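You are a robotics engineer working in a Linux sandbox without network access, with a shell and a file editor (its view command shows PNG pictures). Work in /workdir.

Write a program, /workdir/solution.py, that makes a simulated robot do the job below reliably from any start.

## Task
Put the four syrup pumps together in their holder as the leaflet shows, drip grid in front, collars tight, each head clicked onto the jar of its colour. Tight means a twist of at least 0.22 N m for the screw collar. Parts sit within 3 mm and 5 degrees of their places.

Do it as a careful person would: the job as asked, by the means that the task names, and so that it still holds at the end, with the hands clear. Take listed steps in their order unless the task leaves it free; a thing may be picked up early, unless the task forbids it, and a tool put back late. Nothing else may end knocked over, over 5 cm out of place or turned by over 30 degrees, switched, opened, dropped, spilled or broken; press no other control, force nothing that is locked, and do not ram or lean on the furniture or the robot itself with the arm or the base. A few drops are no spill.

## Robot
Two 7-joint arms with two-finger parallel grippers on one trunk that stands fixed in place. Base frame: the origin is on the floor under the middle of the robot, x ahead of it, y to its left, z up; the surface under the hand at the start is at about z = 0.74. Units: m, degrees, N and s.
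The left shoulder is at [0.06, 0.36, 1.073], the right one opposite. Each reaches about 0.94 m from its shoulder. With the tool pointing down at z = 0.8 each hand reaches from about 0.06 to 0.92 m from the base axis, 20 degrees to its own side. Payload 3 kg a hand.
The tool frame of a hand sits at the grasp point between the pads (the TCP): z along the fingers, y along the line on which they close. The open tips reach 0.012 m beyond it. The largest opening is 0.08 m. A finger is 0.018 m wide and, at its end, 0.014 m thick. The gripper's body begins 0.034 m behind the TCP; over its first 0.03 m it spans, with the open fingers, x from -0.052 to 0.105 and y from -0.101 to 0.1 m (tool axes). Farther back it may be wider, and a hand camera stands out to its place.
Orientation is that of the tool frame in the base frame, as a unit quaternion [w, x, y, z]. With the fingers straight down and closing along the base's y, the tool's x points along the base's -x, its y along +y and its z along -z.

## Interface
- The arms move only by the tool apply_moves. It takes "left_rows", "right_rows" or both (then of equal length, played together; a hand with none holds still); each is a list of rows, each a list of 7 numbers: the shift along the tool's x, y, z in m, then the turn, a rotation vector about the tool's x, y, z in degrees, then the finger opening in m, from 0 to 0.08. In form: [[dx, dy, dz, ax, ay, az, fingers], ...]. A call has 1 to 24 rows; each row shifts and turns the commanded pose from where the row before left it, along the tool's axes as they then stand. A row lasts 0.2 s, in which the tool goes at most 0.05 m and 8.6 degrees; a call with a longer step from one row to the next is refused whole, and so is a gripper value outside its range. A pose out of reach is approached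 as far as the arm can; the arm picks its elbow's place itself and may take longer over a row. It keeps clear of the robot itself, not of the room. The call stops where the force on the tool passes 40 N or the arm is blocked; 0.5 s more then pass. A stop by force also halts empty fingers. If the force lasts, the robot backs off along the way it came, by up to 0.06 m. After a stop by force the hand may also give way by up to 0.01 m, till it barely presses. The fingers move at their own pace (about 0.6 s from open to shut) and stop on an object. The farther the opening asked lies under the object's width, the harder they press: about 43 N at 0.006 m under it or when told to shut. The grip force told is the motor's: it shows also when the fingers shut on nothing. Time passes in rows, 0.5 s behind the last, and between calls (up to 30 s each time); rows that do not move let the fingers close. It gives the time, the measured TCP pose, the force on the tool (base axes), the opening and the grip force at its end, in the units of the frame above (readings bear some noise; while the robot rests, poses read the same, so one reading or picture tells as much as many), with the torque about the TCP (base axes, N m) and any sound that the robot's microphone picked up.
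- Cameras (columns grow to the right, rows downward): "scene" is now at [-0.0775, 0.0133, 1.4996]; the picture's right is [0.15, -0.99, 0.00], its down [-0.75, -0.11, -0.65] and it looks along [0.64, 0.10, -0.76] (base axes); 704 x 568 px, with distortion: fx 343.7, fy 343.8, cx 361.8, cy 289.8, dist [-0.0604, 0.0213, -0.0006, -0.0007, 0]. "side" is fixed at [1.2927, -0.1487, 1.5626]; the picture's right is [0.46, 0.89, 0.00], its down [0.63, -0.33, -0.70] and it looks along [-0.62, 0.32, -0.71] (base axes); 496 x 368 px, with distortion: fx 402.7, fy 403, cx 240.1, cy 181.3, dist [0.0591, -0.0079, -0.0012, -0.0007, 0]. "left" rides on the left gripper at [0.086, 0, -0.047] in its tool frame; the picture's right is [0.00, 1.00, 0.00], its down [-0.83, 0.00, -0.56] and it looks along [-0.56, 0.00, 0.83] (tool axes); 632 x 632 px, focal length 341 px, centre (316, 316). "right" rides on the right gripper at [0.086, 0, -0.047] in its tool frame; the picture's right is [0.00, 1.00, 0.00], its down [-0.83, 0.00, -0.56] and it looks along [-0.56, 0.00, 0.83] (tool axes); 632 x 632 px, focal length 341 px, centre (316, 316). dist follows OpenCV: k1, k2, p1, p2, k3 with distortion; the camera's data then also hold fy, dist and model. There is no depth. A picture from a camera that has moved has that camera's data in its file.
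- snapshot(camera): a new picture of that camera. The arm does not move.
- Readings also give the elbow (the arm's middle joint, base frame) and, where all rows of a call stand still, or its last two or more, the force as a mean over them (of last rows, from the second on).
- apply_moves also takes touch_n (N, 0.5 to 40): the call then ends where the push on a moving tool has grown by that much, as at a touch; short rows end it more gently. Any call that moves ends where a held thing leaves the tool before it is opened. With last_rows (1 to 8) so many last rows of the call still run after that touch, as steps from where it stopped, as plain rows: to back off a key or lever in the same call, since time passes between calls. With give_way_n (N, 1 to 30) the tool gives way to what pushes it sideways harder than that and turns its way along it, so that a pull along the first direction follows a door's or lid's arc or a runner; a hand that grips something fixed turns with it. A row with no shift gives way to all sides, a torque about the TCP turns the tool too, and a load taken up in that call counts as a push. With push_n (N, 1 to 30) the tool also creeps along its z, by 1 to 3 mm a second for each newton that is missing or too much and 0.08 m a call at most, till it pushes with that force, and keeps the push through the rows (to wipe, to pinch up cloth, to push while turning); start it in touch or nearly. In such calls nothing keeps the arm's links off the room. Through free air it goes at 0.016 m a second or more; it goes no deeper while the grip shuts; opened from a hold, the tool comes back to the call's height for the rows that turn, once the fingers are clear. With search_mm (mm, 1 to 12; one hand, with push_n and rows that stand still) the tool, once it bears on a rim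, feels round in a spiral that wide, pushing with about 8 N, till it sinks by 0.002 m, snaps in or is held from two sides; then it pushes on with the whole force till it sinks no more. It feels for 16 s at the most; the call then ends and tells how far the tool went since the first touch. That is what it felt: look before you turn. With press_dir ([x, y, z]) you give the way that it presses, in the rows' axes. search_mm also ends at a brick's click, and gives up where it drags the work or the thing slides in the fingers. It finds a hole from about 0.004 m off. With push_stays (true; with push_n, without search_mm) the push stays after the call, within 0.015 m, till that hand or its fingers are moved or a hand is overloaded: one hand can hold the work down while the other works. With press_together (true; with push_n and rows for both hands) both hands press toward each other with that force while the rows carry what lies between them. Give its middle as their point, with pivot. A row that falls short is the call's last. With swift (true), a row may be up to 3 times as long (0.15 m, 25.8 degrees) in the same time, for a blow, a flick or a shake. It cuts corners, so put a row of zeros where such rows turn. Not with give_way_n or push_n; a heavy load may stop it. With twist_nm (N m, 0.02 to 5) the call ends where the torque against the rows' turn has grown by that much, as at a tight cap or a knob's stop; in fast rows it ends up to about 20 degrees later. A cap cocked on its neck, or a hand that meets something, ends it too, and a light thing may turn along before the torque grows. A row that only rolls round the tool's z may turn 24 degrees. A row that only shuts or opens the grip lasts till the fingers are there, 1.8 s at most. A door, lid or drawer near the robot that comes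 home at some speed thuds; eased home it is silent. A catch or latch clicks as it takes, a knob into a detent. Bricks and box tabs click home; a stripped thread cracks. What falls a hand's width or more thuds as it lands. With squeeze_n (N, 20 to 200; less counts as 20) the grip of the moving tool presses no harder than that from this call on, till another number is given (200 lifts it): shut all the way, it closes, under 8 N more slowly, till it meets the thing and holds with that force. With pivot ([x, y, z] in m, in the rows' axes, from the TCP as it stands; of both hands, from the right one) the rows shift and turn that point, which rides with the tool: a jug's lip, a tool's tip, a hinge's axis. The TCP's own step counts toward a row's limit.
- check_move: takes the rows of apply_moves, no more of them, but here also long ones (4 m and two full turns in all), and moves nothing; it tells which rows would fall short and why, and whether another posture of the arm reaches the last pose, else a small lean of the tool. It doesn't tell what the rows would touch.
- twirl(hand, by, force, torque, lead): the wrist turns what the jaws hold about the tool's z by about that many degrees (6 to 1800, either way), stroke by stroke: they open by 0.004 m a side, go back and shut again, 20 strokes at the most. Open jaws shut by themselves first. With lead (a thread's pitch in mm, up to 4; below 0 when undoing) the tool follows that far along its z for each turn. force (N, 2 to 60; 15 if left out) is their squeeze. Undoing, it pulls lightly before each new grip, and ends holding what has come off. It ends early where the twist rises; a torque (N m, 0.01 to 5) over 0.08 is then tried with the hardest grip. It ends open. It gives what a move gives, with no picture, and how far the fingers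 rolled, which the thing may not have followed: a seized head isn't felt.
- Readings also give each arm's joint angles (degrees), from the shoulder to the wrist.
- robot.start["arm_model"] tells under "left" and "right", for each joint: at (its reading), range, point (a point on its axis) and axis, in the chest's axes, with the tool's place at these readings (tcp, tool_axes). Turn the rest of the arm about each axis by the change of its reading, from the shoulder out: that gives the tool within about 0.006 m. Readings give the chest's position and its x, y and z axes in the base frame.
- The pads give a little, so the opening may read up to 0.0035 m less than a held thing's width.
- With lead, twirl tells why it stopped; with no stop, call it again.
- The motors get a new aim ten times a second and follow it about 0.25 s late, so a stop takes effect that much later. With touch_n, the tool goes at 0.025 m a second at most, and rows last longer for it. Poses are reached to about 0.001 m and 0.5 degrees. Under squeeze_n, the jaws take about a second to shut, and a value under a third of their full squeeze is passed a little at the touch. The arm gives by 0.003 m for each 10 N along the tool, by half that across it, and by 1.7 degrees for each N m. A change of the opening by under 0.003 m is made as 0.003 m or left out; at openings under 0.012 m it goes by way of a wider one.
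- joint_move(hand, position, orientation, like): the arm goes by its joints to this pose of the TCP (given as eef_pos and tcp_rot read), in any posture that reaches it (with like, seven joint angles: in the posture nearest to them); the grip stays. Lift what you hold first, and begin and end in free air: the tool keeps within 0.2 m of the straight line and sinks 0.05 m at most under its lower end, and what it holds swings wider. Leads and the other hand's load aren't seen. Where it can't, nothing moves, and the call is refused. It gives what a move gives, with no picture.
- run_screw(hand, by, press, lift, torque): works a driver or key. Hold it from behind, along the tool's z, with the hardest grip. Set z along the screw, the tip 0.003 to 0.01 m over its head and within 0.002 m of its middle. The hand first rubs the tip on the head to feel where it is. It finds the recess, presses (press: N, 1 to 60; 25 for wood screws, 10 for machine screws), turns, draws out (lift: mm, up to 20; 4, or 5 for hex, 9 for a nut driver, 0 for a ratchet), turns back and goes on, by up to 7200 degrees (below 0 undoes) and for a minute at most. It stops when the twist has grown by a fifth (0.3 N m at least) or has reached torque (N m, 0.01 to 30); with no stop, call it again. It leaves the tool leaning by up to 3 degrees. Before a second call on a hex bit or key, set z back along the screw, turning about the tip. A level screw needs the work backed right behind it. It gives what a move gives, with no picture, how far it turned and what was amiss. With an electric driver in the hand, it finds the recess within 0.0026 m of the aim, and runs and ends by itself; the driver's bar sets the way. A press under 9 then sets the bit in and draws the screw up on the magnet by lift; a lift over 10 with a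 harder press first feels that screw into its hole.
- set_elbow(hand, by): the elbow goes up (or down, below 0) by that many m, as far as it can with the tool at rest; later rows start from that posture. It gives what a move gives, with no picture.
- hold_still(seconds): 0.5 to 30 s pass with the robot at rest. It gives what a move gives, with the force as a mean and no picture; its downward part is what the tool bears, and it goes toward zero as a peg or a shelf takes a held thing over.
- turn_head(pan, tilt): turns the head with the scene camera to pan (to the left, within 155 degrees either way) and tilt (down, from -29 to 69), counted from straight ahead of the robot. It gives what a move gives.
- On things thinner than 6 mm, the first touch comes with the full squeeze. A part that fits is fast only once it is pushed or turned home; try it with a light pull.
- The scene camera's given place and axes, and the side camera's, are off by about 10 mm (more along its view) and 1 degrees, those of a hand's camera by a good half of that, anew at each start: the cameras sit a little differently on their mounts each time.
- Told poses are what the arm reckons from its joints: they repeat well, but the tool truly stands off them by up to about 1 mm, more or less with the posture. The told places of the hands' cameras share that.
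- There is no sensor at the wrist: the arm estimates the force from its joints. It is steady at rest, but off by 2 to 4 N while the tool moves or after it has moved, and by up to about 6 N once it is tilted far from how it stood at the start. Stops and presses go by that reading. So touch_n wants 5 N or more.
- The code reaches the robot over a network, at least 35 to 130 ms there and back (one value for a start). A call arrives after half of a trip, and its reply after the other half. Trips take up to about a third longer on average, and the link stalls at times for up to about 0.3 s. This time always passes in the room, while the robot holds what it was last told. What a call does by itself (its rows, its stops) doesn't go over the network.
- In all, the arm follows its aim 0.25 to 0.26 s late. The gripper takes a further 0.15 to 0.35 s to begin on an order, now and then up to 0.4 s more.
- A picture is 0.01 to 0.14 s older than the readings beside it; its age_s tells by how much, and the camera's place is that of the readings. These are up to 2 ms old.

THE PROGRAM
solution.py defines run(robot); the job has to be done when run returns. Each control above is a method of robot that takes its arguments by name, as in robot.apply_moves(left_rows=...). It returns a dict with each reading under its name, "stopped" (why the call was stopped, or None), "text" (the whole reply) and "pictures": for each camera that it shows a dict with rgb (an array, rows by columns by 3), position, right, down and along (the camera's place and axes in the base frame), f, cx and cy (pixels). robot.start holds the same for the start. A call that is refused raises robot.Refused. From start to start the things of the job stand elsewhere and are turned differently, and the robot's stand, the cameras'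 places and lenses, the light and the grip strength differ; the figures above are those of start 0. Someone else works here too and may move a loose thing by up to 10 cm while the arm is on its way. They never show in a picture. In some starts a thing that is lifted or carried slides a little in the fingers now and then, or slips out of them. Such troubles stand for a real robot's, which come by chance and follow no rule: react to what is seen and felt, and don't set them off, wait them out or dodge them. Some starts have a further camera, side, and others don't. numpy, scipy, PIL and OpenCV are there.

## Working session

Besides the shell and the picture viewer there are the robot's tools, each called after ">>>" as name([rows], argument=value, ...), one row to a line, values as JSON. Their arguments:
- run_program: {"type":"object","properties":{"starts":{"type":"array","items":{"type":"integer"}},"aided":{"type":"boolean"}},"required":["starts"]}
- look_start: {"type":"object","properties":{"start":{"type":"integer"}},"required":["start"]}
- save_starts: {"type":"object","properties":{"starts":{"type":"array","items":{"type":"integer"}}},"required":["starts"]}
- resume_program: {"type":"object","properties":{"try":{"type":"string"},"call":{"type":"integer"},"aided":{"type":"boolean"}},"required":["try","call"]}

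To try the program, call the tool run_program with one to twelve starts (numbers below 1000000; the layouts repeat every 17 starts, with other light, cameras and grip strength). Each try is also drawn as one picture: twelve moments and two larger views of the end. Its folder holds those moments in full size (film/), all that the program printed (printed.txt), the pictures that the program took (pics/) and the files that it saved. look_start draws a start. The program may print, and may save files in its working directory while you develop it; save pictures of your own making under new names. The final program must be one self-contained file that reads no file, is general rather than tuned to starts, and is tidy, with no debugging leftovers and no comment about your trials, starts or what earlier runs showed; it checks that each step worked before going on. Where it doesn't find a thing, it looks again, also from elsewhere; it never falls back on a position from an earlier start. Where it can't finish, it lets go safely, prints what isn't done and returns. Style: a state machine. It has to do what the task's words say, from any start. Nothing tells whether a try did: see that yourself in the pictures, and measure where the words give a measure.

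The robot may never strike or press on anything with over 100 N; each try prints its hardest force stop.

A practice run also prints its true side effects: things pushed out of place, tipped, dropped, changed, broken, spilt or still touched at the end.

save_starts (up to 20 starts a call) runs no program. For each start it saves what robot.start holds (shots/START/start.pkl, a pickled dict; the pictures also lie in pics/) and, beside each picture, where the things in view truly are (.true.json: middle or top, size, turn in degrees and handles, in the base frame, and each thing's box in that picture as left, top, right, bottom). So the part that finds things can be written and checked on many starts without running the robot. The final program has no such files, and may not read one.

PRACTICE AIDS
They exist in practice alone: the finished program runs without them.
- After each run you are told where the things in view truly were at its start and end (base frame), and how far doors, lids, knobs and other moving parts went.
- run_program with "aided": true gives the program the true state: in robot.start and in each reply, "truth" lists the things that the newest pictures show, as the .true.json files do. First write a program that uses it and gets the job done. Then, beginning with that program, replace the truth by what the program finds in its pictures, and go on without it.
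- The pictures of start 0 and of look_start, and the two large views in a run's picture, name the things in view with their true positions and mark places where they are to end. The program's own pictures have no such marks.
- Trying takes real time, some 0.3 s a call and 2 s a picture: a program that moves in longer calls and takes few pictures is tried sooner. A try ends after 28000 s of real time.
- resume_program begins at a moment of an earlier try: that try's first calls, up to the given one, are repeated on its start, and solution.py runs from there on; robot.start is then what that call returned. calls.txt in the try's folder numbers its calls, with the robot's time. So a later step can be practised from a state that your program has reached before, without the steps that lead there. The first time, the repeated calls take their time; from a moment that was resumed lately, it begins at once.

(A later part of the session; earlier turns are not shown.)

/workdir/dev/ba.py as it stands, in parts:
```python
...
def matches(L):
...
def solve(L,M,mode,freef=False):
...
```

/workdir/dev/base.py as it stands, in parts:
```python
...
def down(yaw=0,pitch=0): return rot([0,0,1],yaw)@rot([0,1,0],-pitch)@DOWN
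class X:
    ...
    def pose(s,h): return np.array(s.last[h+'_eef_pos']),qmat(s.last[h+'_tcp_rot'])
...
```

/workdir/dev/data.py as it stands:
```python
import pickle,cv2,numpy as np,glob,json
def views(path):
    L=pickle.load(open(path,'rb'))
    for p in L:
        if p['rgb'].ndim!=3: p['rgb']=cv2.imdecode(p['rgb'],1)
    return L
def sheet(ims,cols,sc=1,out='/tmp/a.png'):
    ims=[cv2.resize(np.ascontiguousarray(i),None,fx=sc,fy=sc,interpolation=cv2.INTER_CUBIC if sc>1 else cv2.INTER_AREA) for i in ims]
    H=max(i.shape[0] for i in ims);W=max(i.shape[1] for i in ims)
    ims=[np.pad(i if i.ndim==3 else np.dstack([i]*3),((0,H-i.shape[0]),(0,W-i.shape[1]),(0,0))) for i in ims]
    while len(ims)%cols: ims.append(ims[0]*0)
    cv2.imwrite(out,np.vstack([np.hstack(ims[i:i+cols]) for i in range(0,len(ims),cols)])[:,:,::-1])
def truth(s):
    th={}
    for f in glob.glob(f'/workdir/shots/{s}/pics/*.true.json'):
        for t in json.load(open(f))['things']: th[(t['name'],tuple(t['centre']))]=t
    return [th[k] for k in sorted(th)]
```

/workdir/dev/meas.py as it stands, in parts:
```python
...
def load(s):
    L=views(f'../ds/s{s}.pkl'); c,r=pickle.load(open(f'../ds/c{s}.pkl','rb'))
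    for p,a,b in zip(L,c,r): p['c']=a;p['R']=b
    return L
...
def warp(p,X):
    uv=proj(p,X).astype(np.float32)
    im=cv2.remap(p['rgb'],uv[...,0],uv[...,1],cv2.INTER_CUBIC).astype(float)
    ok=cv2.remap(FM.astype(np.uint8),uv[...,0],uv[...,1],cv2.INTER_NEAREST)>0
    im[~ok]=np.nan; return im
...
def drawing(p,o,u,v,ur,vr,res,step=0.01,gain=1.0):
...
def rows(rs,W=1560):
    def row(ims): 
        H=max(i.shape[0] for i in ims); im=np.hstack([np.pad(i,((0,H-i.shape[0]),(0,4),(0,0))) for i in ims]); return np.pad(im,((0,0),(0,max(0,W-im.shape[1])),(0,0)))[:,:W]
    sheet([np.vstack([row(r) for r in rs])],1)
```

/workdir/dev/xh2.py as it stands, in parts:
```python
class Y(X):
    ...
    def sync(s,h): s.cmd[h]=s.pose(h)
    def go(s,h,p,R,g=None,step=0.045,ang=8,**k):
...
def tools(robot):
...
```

>>> resume_program(try="runs/019_start24", call=264, aided=true)

```text
start 24: the program ran to its end; ended at 345 s after 32 calls; force stops 0; side effects: none; picture: runs/020_start24/film.png
truly, at the start (base frame, m): drip grid middle [0.752, 0.006, 0.75], turned -89.0 degrees; strawberry syrup jar middle [0.79, 0.235, 0.792], turned 72.0 degrees; pump body middle [0.49, 0.014, 0.752], turned 167.0 degrees; pineapple syrup jar middle [0.77, 0.318, 0.792], turned -83.0 degrees; pump body middle [0.467, -0.26, 0.752], turned 116.0 degrees; mint syrup jar middle [0.801, 0.475, 0.792], turned -53.0 degrees; pump body middle [0.833, -0.025, 0.752], turned -17.0 degrees; grape syrup jar middle [0.684, 0.404, 0.792], turned -92.0 degrees; pump body middle [0.828, -0.31, 0.752], turned 17.0 degrees; screw collar middle [0.573, -0.152, 0.749], turned 69.0 degrees; red pump head middle [0.474, 0.289, 0.754], turned -54.0 degrees; screw collar middle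 [0.593, -0.309, 0.749], turned 27.0 degrees; yellow pump head middle [0.464, 0.447, 0.754], turned -63.0 degrees; screw collar middle [0.524, -0.433, 0.749], turned 147.0 degrees; green pump head middle [0.628, 0.295, 0.754], turned -81.0 degrees; screw collar middle [0.605, -0.393, 0.749], turned -89.0 degrees
truly, at the end (base frame, m): drip grid middle [0.752, 0.006, 0.75], turned -89.0 degrees; strawberry syrup jar middle [0.79, 0.235, 0.792], turned 72.0 degrees; pump body middle [0.49, 0.014, 0.752], turned 167.0 degrees; pineapple syrup jar middle [0.77, 0.318, 0.792], turned -83.0 degrees; pump body middle [0.656, -0.086, 0.825], turned 103.0 degrees; mint syrup jar middle [0.801, 0.475, 0.792], turned -53.0 degrees; pump body middle [0.833, -0.025, 0.752], turned -17.0 degrees; grape syrup jar middle [0.656, -0.086, 0.796], turned -90.0 degrees; pump body middle [0.828, -0.31, 0.752], turned 17.0 degrees; screw collar middle [0.573, -0.152, 0.749], turned 69.0 degrees; red pump head middle [0.474, 0.289, 0.754], turned -54.0 degrees; screw collar middle [0.593, -0.309, 0.749], turned 27.0 degrees; yellow pump head middle [0.464, 0.447, 0.754], turned -63.0 degrees; screw collar middle [0.656, -0.086, 0.844], turned 144.0 degrees; green pump head middle [0.628, 0.295, 0.754], turned -81.0 degrees; screw collar middle [0.605, -0.393, 0.749], turned -89.0 degrees
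   purple []
  > 329.3 [0.6555, -0.0858, 0.9065] [-2.6, 2.2, 7.0] [-0.02, -0.28, 0.07] 0.0319 37.5 []
   purple []
  > 331.0 [0.6555, -0.086, 0.9047] [-3.3, 2.4, 8.3] [0.0, -0.26, 0.07] 0.0319 37.5 []
   purple []
  > 332.6 [0.6556, -0.0861, 0.9032] [-3.4, 3.3, 13.8] [0.02, -0.28, 0.06] 0.0319 37.6 []
   purple []
  > 334.2 [0.6557, -0.0863, 0.902] [-4.9, 4.0, 20.1] [0.03, -0.26, 0.06] 0.0319 37.6 []
   purple []
  > 335.9 [0.6559, -0.0862, 0.8978] [-7.1, 5.5, 24.9] [0.06, -0.2, 0.12] 0.0319 37.6 ['heard: snap']
   purple []
   body [([0.655, -0.086, 0.825], 103.0, 0, [0.756, 0.894])]
  > 336.8 [0.6564, -0.0863, 0.8974] [-4.9, 4.4, 23.9] [-0.05, -0.28, 0.12] 0.0319 37.7 []
  > 337.6 [0.6564, -0.0863, 0.8974] [-3.5, 3.3, 21.4] [-0.03, -0.31, 0.14] 0.0319 37.7 []
   purple []
   grape [([0.656, -0.086, 0.796], -90.0, 0, [0.744, 0.848])]
  > 338.5 [0.6564, -0.0863, 0.8974] [-2.9, 2.8, 19.9] [-0.08, -0.31, 0.16] 0.0319 37.7 []
   purple []
   grape [([0.656, -0.086, 0.796], -90.0, 0, [0.744, 0.848])]
  > 339.4 [0.6564, -0.0863, 0.8974] [-2.1, 2.3, 18.3] [-0.06, -0.33, 0.12] 0.0319 37.7 []
   purple []
   grape [([0.656, -0.086, 0.796], -90.0, 0, [0.744, 0.848])]
  > 341.1 [0.6565, -0.0862, 0.8974] [-5.7, 3.6, 25.0] [0.19, -0.33, -0.06] 0.0319 44.6 []
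   purple []
   body [([0.656, -0.086, 0.825], 103.0, 0, [0.756, 0.894])]
   grape [([0.656, -0.086, 0.796], -90.0, 0, [0.744, 0.848])]
grip 0.0499 0.1 343.5
   purple []
```

```bash
cd /workdir/dev; ls ../runs/020_start24/film | tail -4; python3 -c "
from data import *
L=views('../runs/019_start24/log.pkl')+views('../runs/020_start24/log.pkl')
sheet([p['rgb'][100:560,120:520] for p in L][:4],4,1)
"
```

```text
08_345s.png
09_345s.png
10_345s.png
11_345s.png
```

View /tmp/a.png

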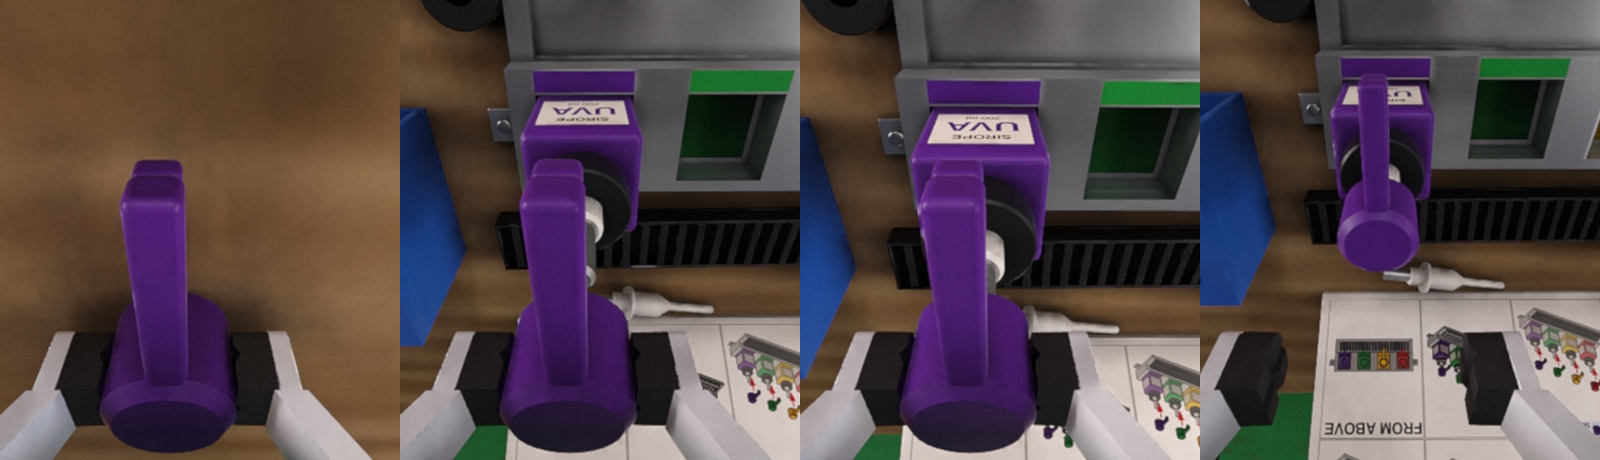

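```bash
cd /workdir/dev; cat > e9.py <<'EOF'
def run(robot):
    x,snap,tr,grip,say=tools(robot)
    x.go('right',[0.5,-0.35,1.05],down())
    h='left'; G=np.array([0.752,0.006]); T=np.array([0.5835,0.0495])
    x.go(h,[*G,1.0],down(-89),0.062); x.sync(h); x.go(h,[*G,0.80],down(-89)); x.go(h,[*G,0.765],down(-89),step=0.005); grip(h,0); snap(h)
    x.go(h,[*G,0.83],down(-89),step=0.01); x.go(h,[*T,0.83],down(-90)); tr('grid'); snap(h)
    e=np.array([0.0015,0.0025])
    x.go(h,[*(T+e),0.786],down(-90),step=0.004); tr('grid'); snap(h)
    grip(h,0.058); tr('grid'); x.go(h,[*T,0.86],down(-90)); snap(h)
    x.go(h,[*T,0.86],down(0),0.04); snap(h)
    for d in ((-0.004,-0.004),(0,-0.004),(-0.003,0)):
        x.go(h,[*T,0.79],down(0))
        say(x.go(h,[*T,0.772],down(0),step=0.001,touch_n=6),h); p,R=x.pose(h); L=tr('grid')
        if L[0][3][1]<0.7648: break
        x.go(h,p+[0,0,-0.002],R); say(x.go(h,p+[*d,-0.003],R,step=0.001),h); tr('grid')
        x.go(h,p+[*d,0.01],R); tr('grid')
    x.go(h,[*T,0.86],down(0),0.04); snap(h)
EOF
cat base.py xh2.py e9.py > ../solution.py
```

```text
(no output)
```

>>> run_program(starts=[24], aided=true)

```text
start 24: the program ran to its end; ended at 41 s after 32 calls; force stops 0; side effects: none; picture: runs/021_start24/film.png
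truly, at the start (base frame, m): drip grid middle [0.752, 0.006, 0.75], turned -89.0 degrees; strawberry syrup jar middle [0.79, 0.235, 0.792], turned 72.0 degrees; pump body middle [0.49, 0.014, 0.752], turned 167.0 degrees; pineapple syrup jar middle [0.77, 0.318, 0.792], turned -83.0 degrees; pump body middle [0.467, -0.26, 0.752], turned 116.0 degrees; mint syrup jar middle [0.801, 0.475, 0.792], turned -53.0 degrees; pump body middle [0.833, -0.025, 0.752], turned -17.0 degrees; grape syrup jar middle [0.684, 0.404, 0.792], turned -92.0 degrees; pump body middle [0.828, -0.31, 0.752], turned 17.0 degrees; screw collar middle [0.573, -0.152, 0.749], turned 69.0 degrees; red pump head middle [0.474, 0.289, 0.754], turned -54.0 degrees; screw collar middle [0.593, -0.309, 0.749], turned 27.0 degrees; yellow pump head middle [0.464, 0.447, 0.754], turned -63.0 degrees; screw collar middle [0.524, -0.433, 0.749], turned 147.0 degrees; green pump head middle [0.628, 0.295, 0.754], turned -81.0 degrees; screw collar middle [0.605, -0.393, 0.749], turned -89.0 degrees
truly, at the end (base frame, m): drip grid middle [0.583, 0.051, 0.754], turned -90.0 degrees; strawberry syrup jar middle [0.79, 0.235, 0.792], turned 72.0 degrees; pump body middle [0.49, 0.014, 0.752], turned 167.0 degrees; pineapple syrup jar middle [0.77, 0.318, 0.792], turned -83.0 degrees; pump body middle [0.467, -0.26, 0.752], turned 116.0 degrees; mint syrup jar middle [0.801, 0.475, 0.792], turned -53.0 degrees; pump body middle [0.833, -0.025, 0.752], turned -17.0 degrees; grape syrup jar middle [0.684, 0.404, 0.792], turned -92.0 degrees; pump body middle [0.828, -0.31, 0.753], turned 17.0 degrees; screw collar middle [0.573, -0.152, 0.749], turned 69.0 degrees; red pump head middle [0.474,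 0.289, 0.754], turned -54.0 degrees; screw collar middle [0.593, -0.309, 0.749], turned 27.0 degrees; yellow pump head middle [0.464, 0.447, 0.754], turned -63.0 degrees; screw collar middle [0.524, -0.433, 0.749], turned 147.0 degrees; green pump head middle [0.628, 0.295, 0.754], turned -81.0 degrees; screw collar middle [0.605, -0.393, 0.749], turned -89.0 degrees
grip 0.0497 31.7 11.7
   grid [([0.583, 0.05, 0.816], -90.0, 0, [0.805, 0.826])]
   grid [([0.585, 0.052, 0.77], -90.0, 0, [0.76, 0.781])]
grip 0.0576 0.1 20.5
   grid [([0.584, 0.052, 0.758], -90.0, 1, [0.744, 0.772])]
stopped stopped in row 14 (left hand): the force on the to
  > 30.0 [0.5838, 0.0487, 0.7801] [-0.4, 0.7, 1.1] [0.01, -0.17, 0.04] 0.0396 32.9 ["stopped in row 14 (left hand): the force on the tool changed by as much as was asked; the commanded pose now lies on the row's line, as far along as the tool got"]
   grid [([0.585, 0.051, 0.758], -90.0, 1, [0.744, 0.772])]
  > 32.5 [0.5788, 0.0449, 0.7765] [-0.2, 1.2, 0.3] [0.03, -0.04, 0.08] 0.0396 33.5 []
   grid [([0.583, 0.051, 0.754], -90.0, 0, [0.744, 0.764])]
   grid [([0.583, 0.051, 0.754], -90.0, 0, [0.744, 0.764])]
stopped stopped in row 19 (left hand): the force on the to
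  > 39.1 [0.5832, 0.0497, 0.7754] [-0.8, 1.1, 1.3] [-0.09, -0.14, 0.02] 0.0396 33.2 ["stopped in row 19 (left hand): the force on the tool changed by as much as was asked; the commanded pose now lies on the row's line, as far along as the tool got"]
   grid [([0.583, 0.051, 0.754], -90.0, 0, [0.744, 0.764])]
```

```bash
cd /workdir/dev; python3 -c "
from data import *
L=views(sorted(glob.glob('../runs/*'))[-1]+'/log.pkl')
sheet([p['rgb'] for p in L][:6],3,0.75)
"
```

```text
(no output)
```

View /tmp/a.png

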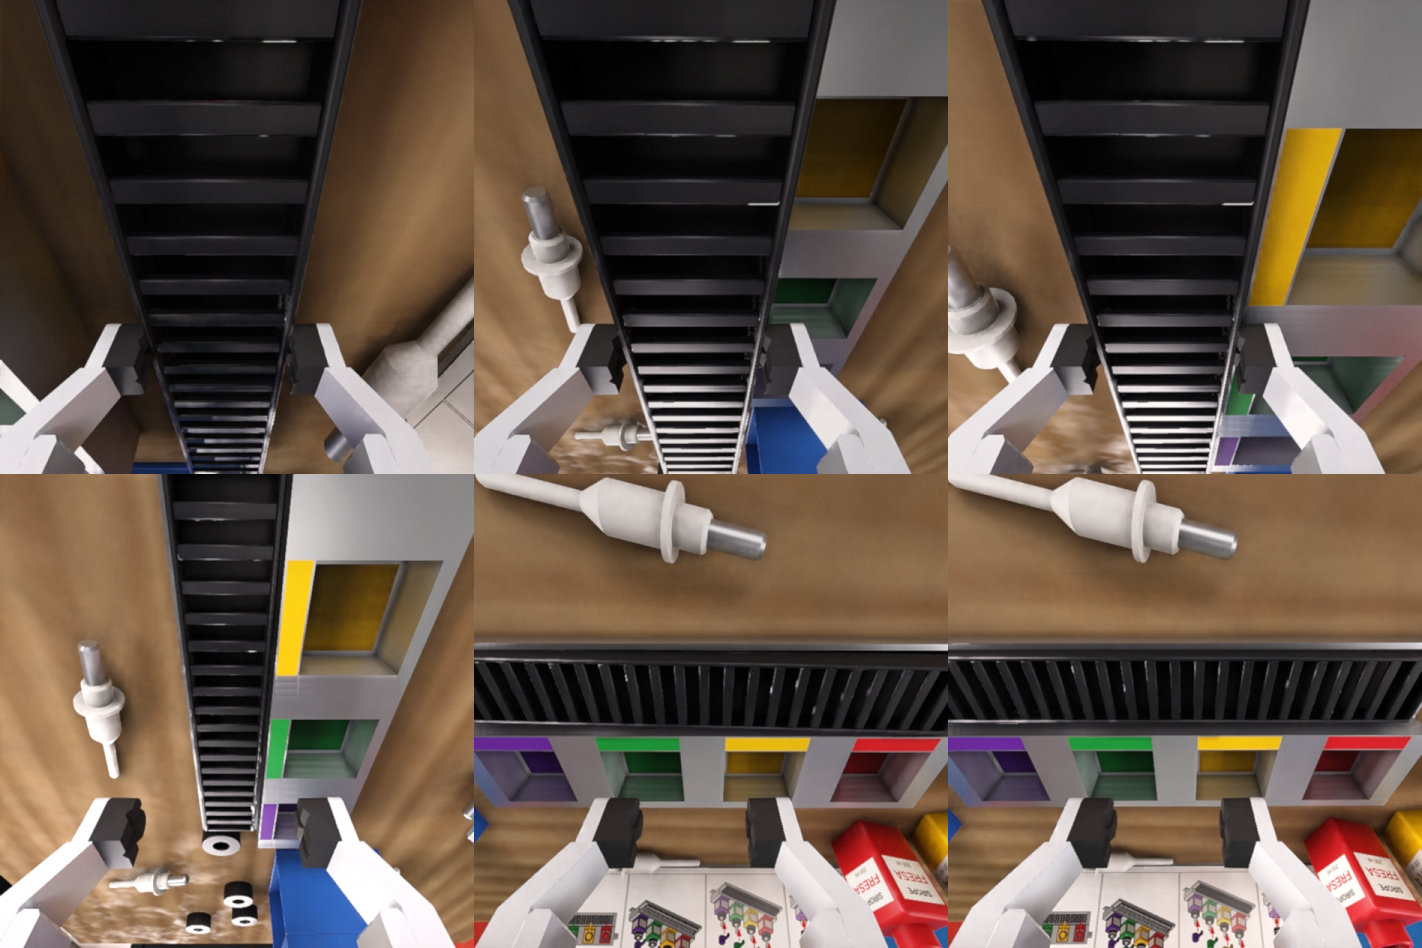

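```bash
cd /workdir/dev; python3 -c "
from data import *
L=views('../ds/s8.pkl')
sheet([L[i]['rgb'] for i in (1,2,3,4,5,8,9,10,13)],3,0.8)
"
```

```text
(no output)
```

View /tmp/a.png

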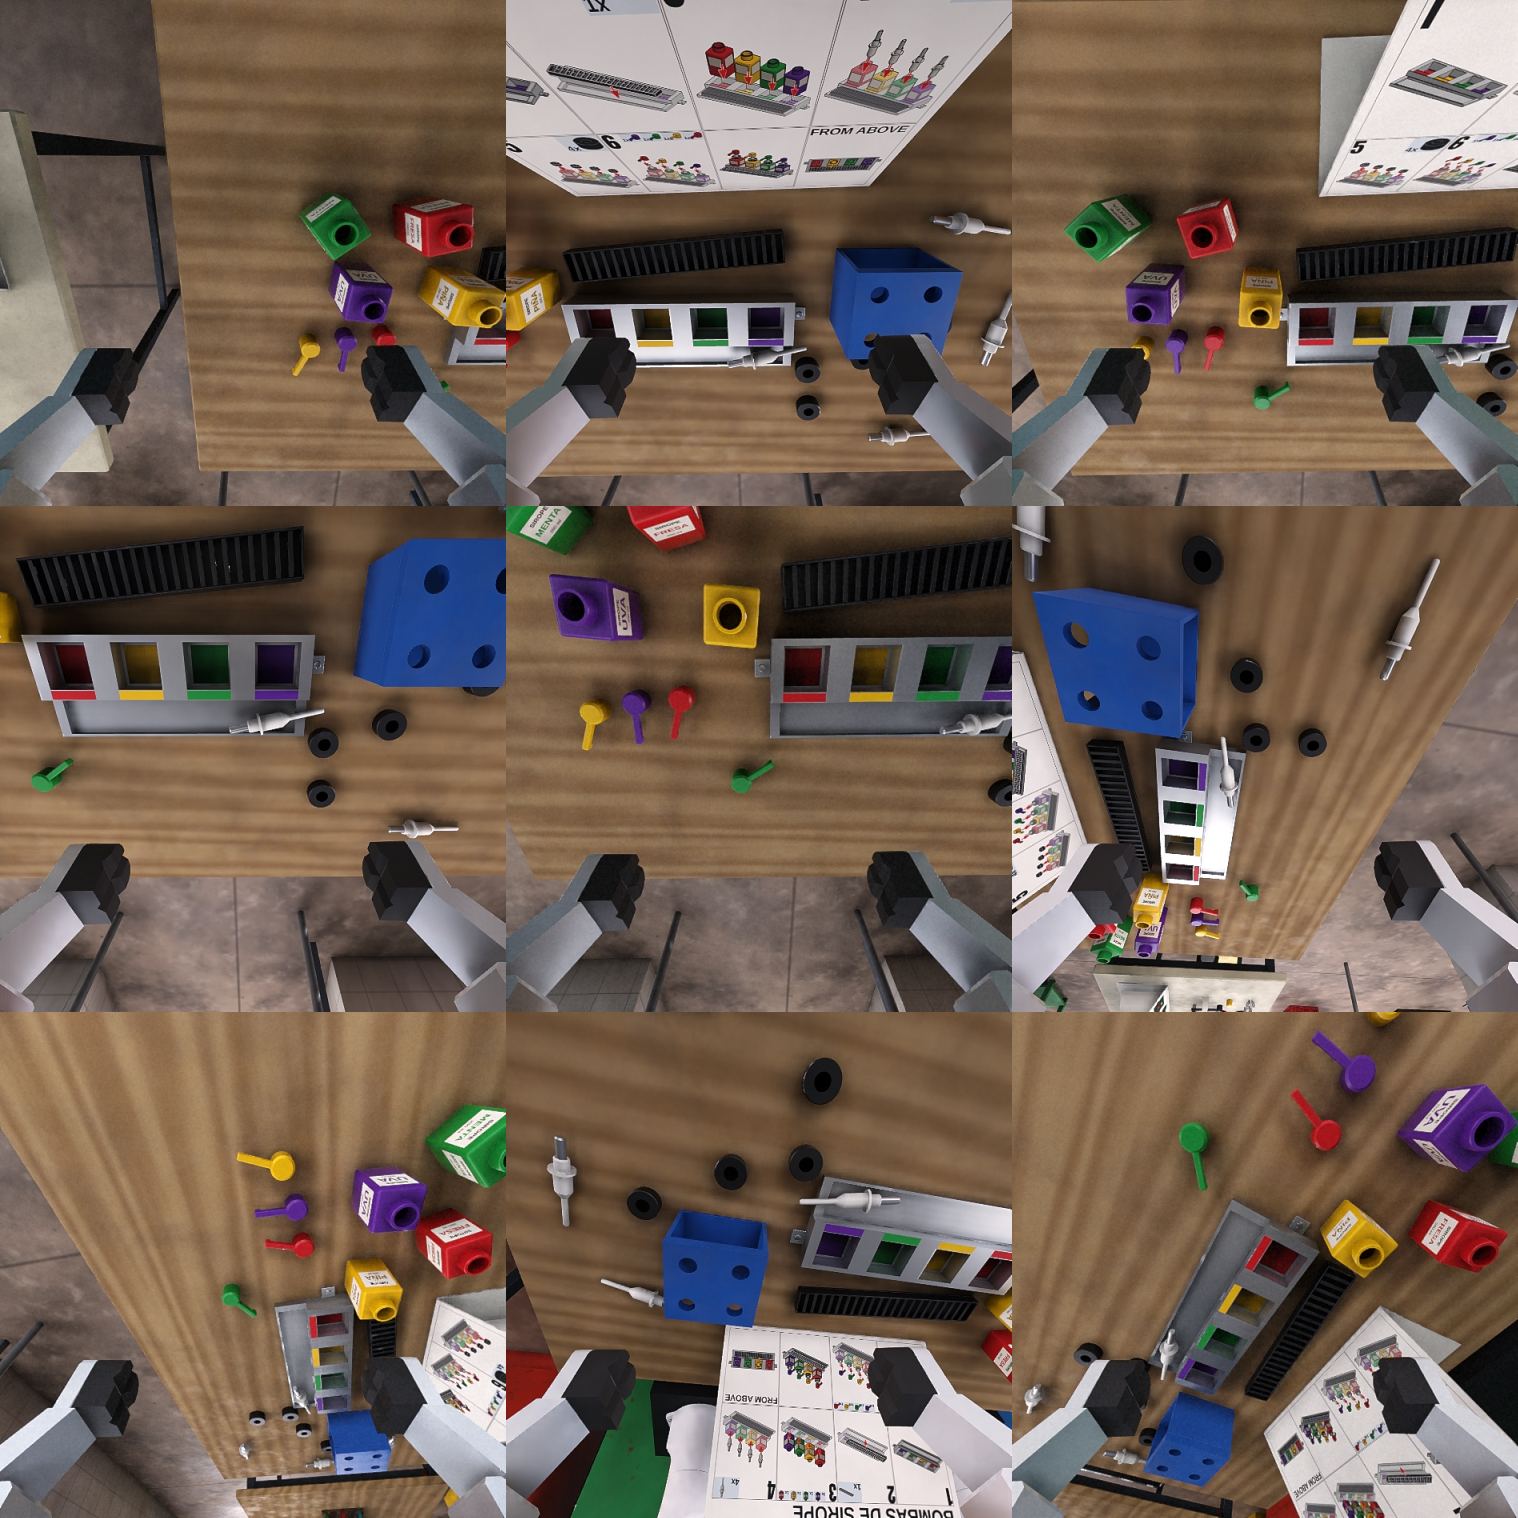

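```bash
cd /workdir/dev; cat > /tmp/m1.py <<'EOF'
import sys; sys.path.insert(0,'/workdir/dev')
from ba import *; from meas import *
out=[]
for s,ids in((7,(4,14,15)),(8,(10,11,3))):
    L=views(f'../ds/s{s}.pkl'); M=matches(L); x,cr,e,X=solve(L,M,'cam'); X=X[(abs(e)<0.5)]
    X=X[(X[:,2]>0.75)&(X[:,2]<1.1)&(abs(X[:,1])<0.4)&(X[:,0]>0.2)&(X[:,0]<1.1)]
    rng=np.random.default_rng(0); best=(0,)
    for k in range(2000):
        a,b,c=X[rng.choice(len(X),3)]; n=np.cross(b-a,c-a); n/=np.linalg.norm(n)+1e-12
        m=abs((X-a)@n)<0.002
        if m.sum()>best[0] and abs(n[2])<0.8: best=(m.sum(),m)
    P=X[best[1]]; c=P.mean(0); n=np.linalg.svd(P-c)[2][2]; n*=np.sign(n[2]); u=np.cross([0,0,1],n); u/=np.linalg.norm(u); v=np.cross(n,u)
    o=c+v*(0.74-c[2])/v[2]; print(s,best[0],o.round(4),n.round(3),np.degrees(np.arcsin(n[2])).round(1),u.round(3),P[:,2].max())
    L=load(s); out.append([drawing(L[i],o,u,v,(-0.25,0.25),(-0.03,0.33),0.001,0.02) for i in ids])
rows(out)
EOF
python3 /tmp/m1.py
```

```text
7 1582 [0.3694 0.0113 0.74  ] [-0.112 -0.012  0.994] 83.5 [ 0.105 -0.995  0.   ] 0.9414425642055658
8 407 [0.834  0.0657 0.74  ] [0.167 0.009 0.986] 80.4 [-0.053  0.999  0.   ] 0.96374277431877
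```

View /tmp/a.png

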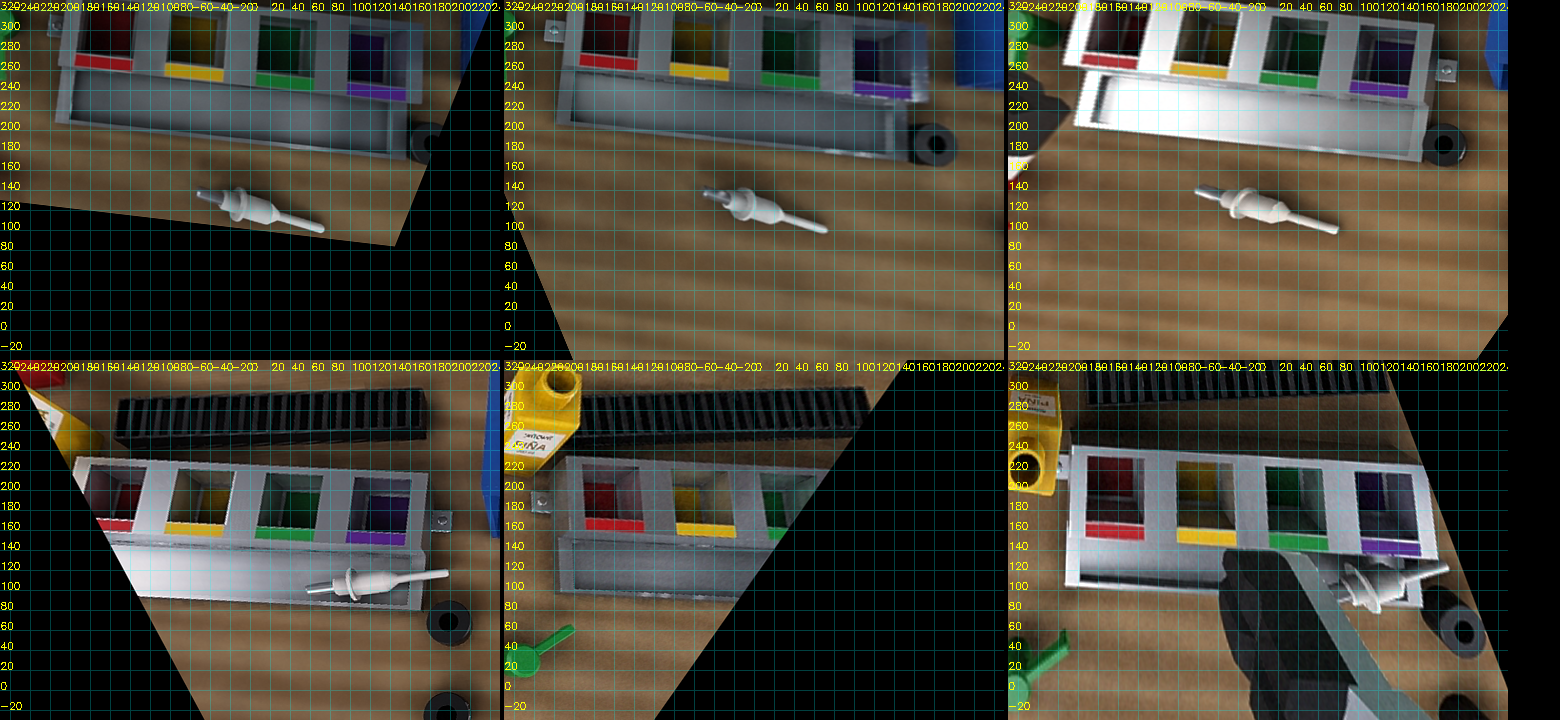

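```bash
cd /workdir/dev; sed -i 's/if m.sum()>best\[0\] and abs(n\[2\])<0.8/if m.sum()>best[0] and abs(n[2])<0.8 and np.linalg.norm(n)>0.9/; s/0.001,0.02)/0.001,0.04)/' /tmp/m1.py; python3 /tmp/m1.py
```

```text
7 958 [0.8583 0.0935 0.74  ] [-0.865 -0.002  0.502] 30.2 [ 0.002 -1.     0.   ] 0.8682897869491368
8 177 [0.4428 0.148  0.74  ] [0.867 0.025 0.498] 29.9 [-0.029  1.     0.   ] 0.9350980543165262
```

View /tmp/a.png

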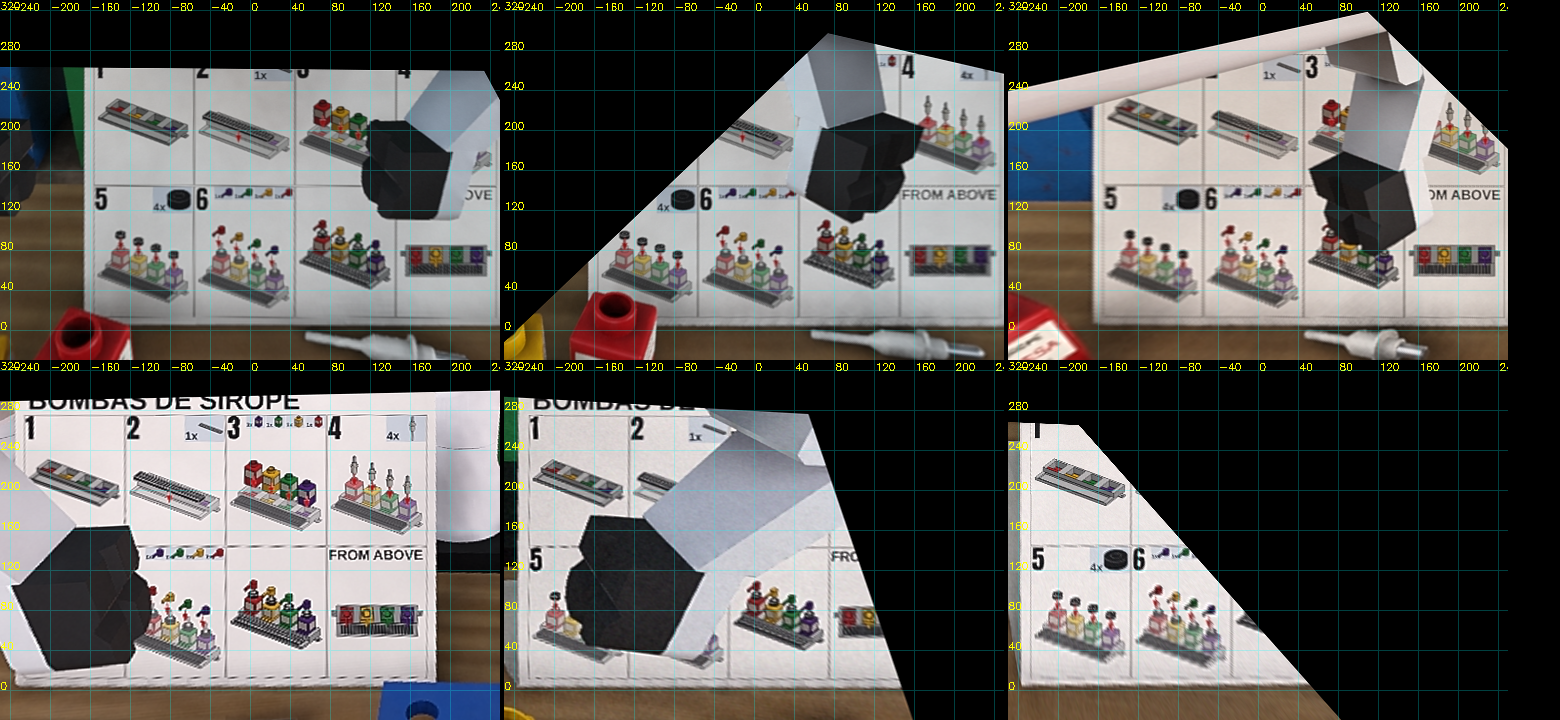

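```bash
cd /workdir/dev; cat > /tmp/m2.py <<'EOF'
import sys; sys.path.insert(0,'/workdir/dev')
from meas import *
st=pickle.load(open('../shots/7/start.pkl','rb')); st8=pickle.load(open('../shots/8/start.pkl','rb'))
print(st['pictures'].keys(), st8['pictures'].keys())
def ortho(p,o,u,v,ur,vr,res):
    us=np.arange(*ur,res); vs=np.arange(vr[1],vr[0],-res)
    X=np.array(o)+us[None,:,None]*np.array(u)+vs[:,None,None]*np.array(v)
    R=np.array([p['right'],p['down'],p['along']]); Y=(X-p['position'])@R.T
    K=np.array([[p['f'],0,p['cx']],[0,p.get('fy',p['f']),p['cy']],[0,0,1]])
    uv=cv2.projectPoints(Y.reshape(-1,3),np.zeros(3),np.zeros(3),K,np.array(p.get('dist',[0]*5),float))[0].reshape(*X.shape[:2],2).astype(np.float32)
    im=cv2.remap(p['rgb'],uv[...,0],uv[...,1],cv2.INTER_CUBIC)
    for a in (0,0.28,0.3,0.32): im[int((vr[1]-a)/res),::3]=(255,0,0)
    return im
n=np.array([-.865,0,.502]); u=np.array([0,-1.,0]); v=np.cross(n,u)
a=ortho(st['pictures']['scene'],[0.8583,0.0935,0.74],u,v,(-0.25,0.3),(-0.03,0.36),0.001)
L=load(7)
b=[drawing(L[i],[0.75,-0.25,0.838],[0,-1,0],[1,0,0],(-0.12,0.12),(-0.12,0.12),0.0007,0.02) for i in (5,7,13,15)]
rows([[a,cv2.resize(st8['pictures']['scene']['rgb'],None,fx=.8,fy=.8)]+([st['pictures']['side']['rgb']] if 'side' in st['pictures'] else []),b])
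EOF
python3 /tmp/m2.py
```

```text
dict_keys(['scene', 'right', 'left', 'side']) dict_keys(['scene', 'right', 'left', 'side'])
```

View /tmp/a.png

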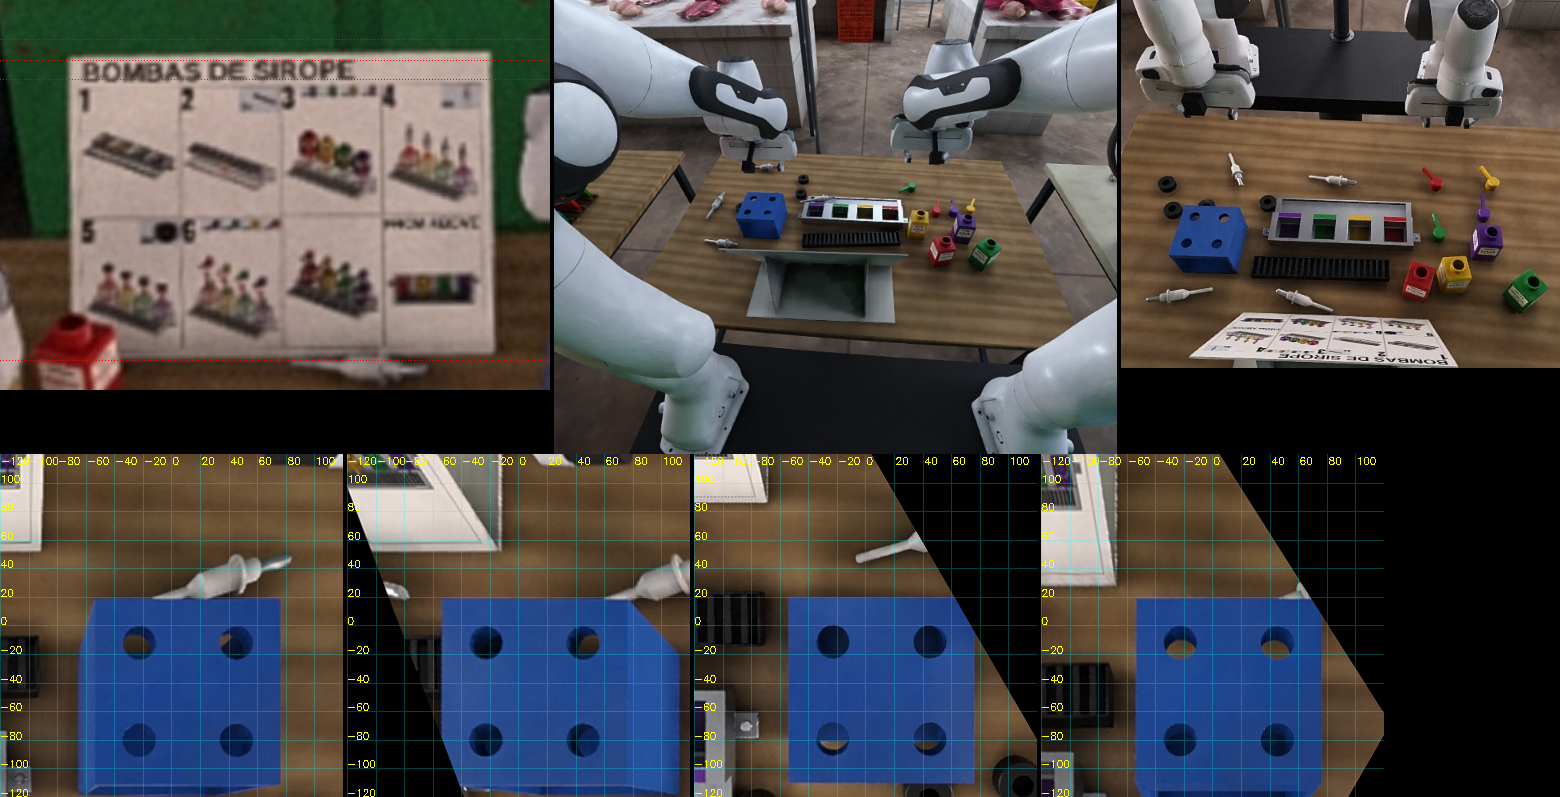

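```bash
cd /workdir/dev; cat > /tmp/m3.py <<'EOF'
import sys; sys.path.insert(0,'/workdir/dev')
from ba import *; from meas import *
import os
S={}
for s in range(17):
    if not os.path.exists(f'../ds/c{s}.pkl'):
        L=views(f'../ds/s{s}.pkl'); x,cr,e,X=solve(L,matches(L),'cam'); pickle.dump(cr,open(f'../ds/c{s}.pkl','wb'))
    L=load(s); T=truth(s); rng=np.random.default_rng(0)
    for t in T:
        c=np.array(t['centre']); n=t['name']; hd=np.radians(t['yaw']-90); d=np.array([np.cos(hd),np.sin(hd),0])
        if 'jar' in n: k={'straw':'red','pinea':'yellow','mint ':'green','grape':'purple'}[n[:5]]; a=rng.uniform(0,6.28,30); P=c+np.c_[.022*np.cos(a),.022*np.sin(a),np.full(30,0.036)]
        elif 'head' in n: k=n.split()[0]; P=c-0.022*d+rng.normal(0,.004,(30,3))
        elif 'collar' in n: k='black'; P=c+rng.normal(0,.006,(30,3))*[1,1,.3]
        elif 'body' in n: k='white'; P=c+0.008*d+rng.normal(0,.003,(30,3))
        else: k='grid'; P=c+rng.normal(0,.008,(30,3))*[1,8,.3]
        for kk,PP in((k,P),('wood',np.c_[rng.uniform(.3,.42,10),rng.uniform(-.6,.6,10),np.full(10,.74)] if s not in(8,14) else np.c_[rng.uniform(.85,.92,10),rng.uniform(-.6,.6,10),np.full(10,.74)])):
          for p in L:
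            w=warp(p,PP[None])[0]; w=w[~np.isnan(w[:,0])]; S.setdefault(kk,[]).append(np.c_[w,np.full(len(w),s*2+(p['hand']=='right'))])
S={k:np.vstack(v) for k,v in S.items()}; pickle.dump(S,open('/tmp/col.pkl','wb'))
for k,v in S.items():
    h=cv2.cvtColor((v[None,:,:3]/255).astype(np.float32),cv2.COLOR_RGB2HSV)[0]
    if k=='red': h[:,0]=(h[:,0]+180)%360-180
    med=np.array([np.median(h[v[:,3]==i],0) for i in np.unique(v[:,3])])
    print(k,'H',np.percentile(h[:,0],[5,15,50,85,95]).round(),'S',np.percentile(h[:,1],[5,15,50,85,95]).round(2),'V',np.percentile(h[:,2],[5,15,50,85,95]).round(2),'| med range',med.min(0).round(2),med.max(0).round(2))
w=S['wood']; print(np.array([np.median(w[w[:,3]==i,:3],0) for i in range(34)]).astype(int).tolist())
EOF
python3 /tmp/m3.py
```

```text
grid H [  0.  30. 225. 270. 300.] S [0.   0.05 0.13 0.33 0.67] V [0.01 0.02 0.07 0.14 0.24] | med range [20.    0.06  0.03] [2.6e+02 2.6e-01 1.5e-01]
wood H [26. 28. 30. 33. 35.] S [0.35 0.4  0.44 0.49 0.52] V [0.36 0.41 0.48 0.56 0.61] | med range [27.19  0.38  0.41] [37.22  0.51  0.65]
purple H [260. 262. 266. 270. 274.] S [0.27 0.57 0.7  0.75 0.81] V [0.19 0.25 0.36 0.46 0.62] | med range [1.4891e+02 7.0000e-02 3.1000e-01] [281.61   0.74   1.  ]
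green H [127. 130. 134. 136. 138.] S [0.49 0.63 0.75 0.8  0.84] V [0.2  0.27 0.4  0.49 0.56] | med range [124.29   0.51   0.27] [136.08   0.78   0.51]
yellow H [37. 40. 43. 46. 48.] S [0.63 0.78 0.89 0.94 0.99] V [0.4  0.52 0.67 0.8  0.87] | med range [35.46  0.57  0.49] [47.92  0.94  0.92]
white H [  0.  17. 206. 300. 338.] S [0.01 0.02 0.04 0.12 0.75] V [0.38 0.5  0.67 0.83 0.9 ] | med range [10.91  0.02  0.46] [3.2e+02 2.5e-01 8.5e-01]
red H [-4. -3. -2. -1.  0.] S [0.61 0.75 0.83 0.87 0.91] V [0.32 0.4  0.54 0.64 0.7 ] | med range [-3.83  0.6   0.46] [0.   0.85 0.74]
black H [  0.   0. 220. 264. 300.] S [0.   0.   0.11 0.67 1.  ] V [0.   0.   0.08 0.21 0.45] | med range [0.   0.07 0.01] [3.0e+02 2.1e-01 5.5e-01]
[[122, 89, 64], [120, 90, 62], [126, 103, 75], [134, 106, 75], [107, 83, 60], [126, 90, 61], [110, 85, 57], [127, 99, 68], [104, 83, 57], [121, 90, 63], [132, 103, 71], [166, 128, 92], [117, 91, 62], [125, 100, 72], [113, 91, 63], [131, 100, 67], [139, 108, 79], [134, 106, 77], [120, 87, 60], [108, 82, 59], [130, 100, 72], [128, 99, 72], [110, 88, 65], [115, 90, 65], [112, 85, 58], [124, 94, 68], [126, 108, 79], [131, 105, 72], [119, 91, 64], [112, 90, 65], [122, 95, 70], [148, 116, 86], [119, 98, 72], [123, 98, 71]]
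```

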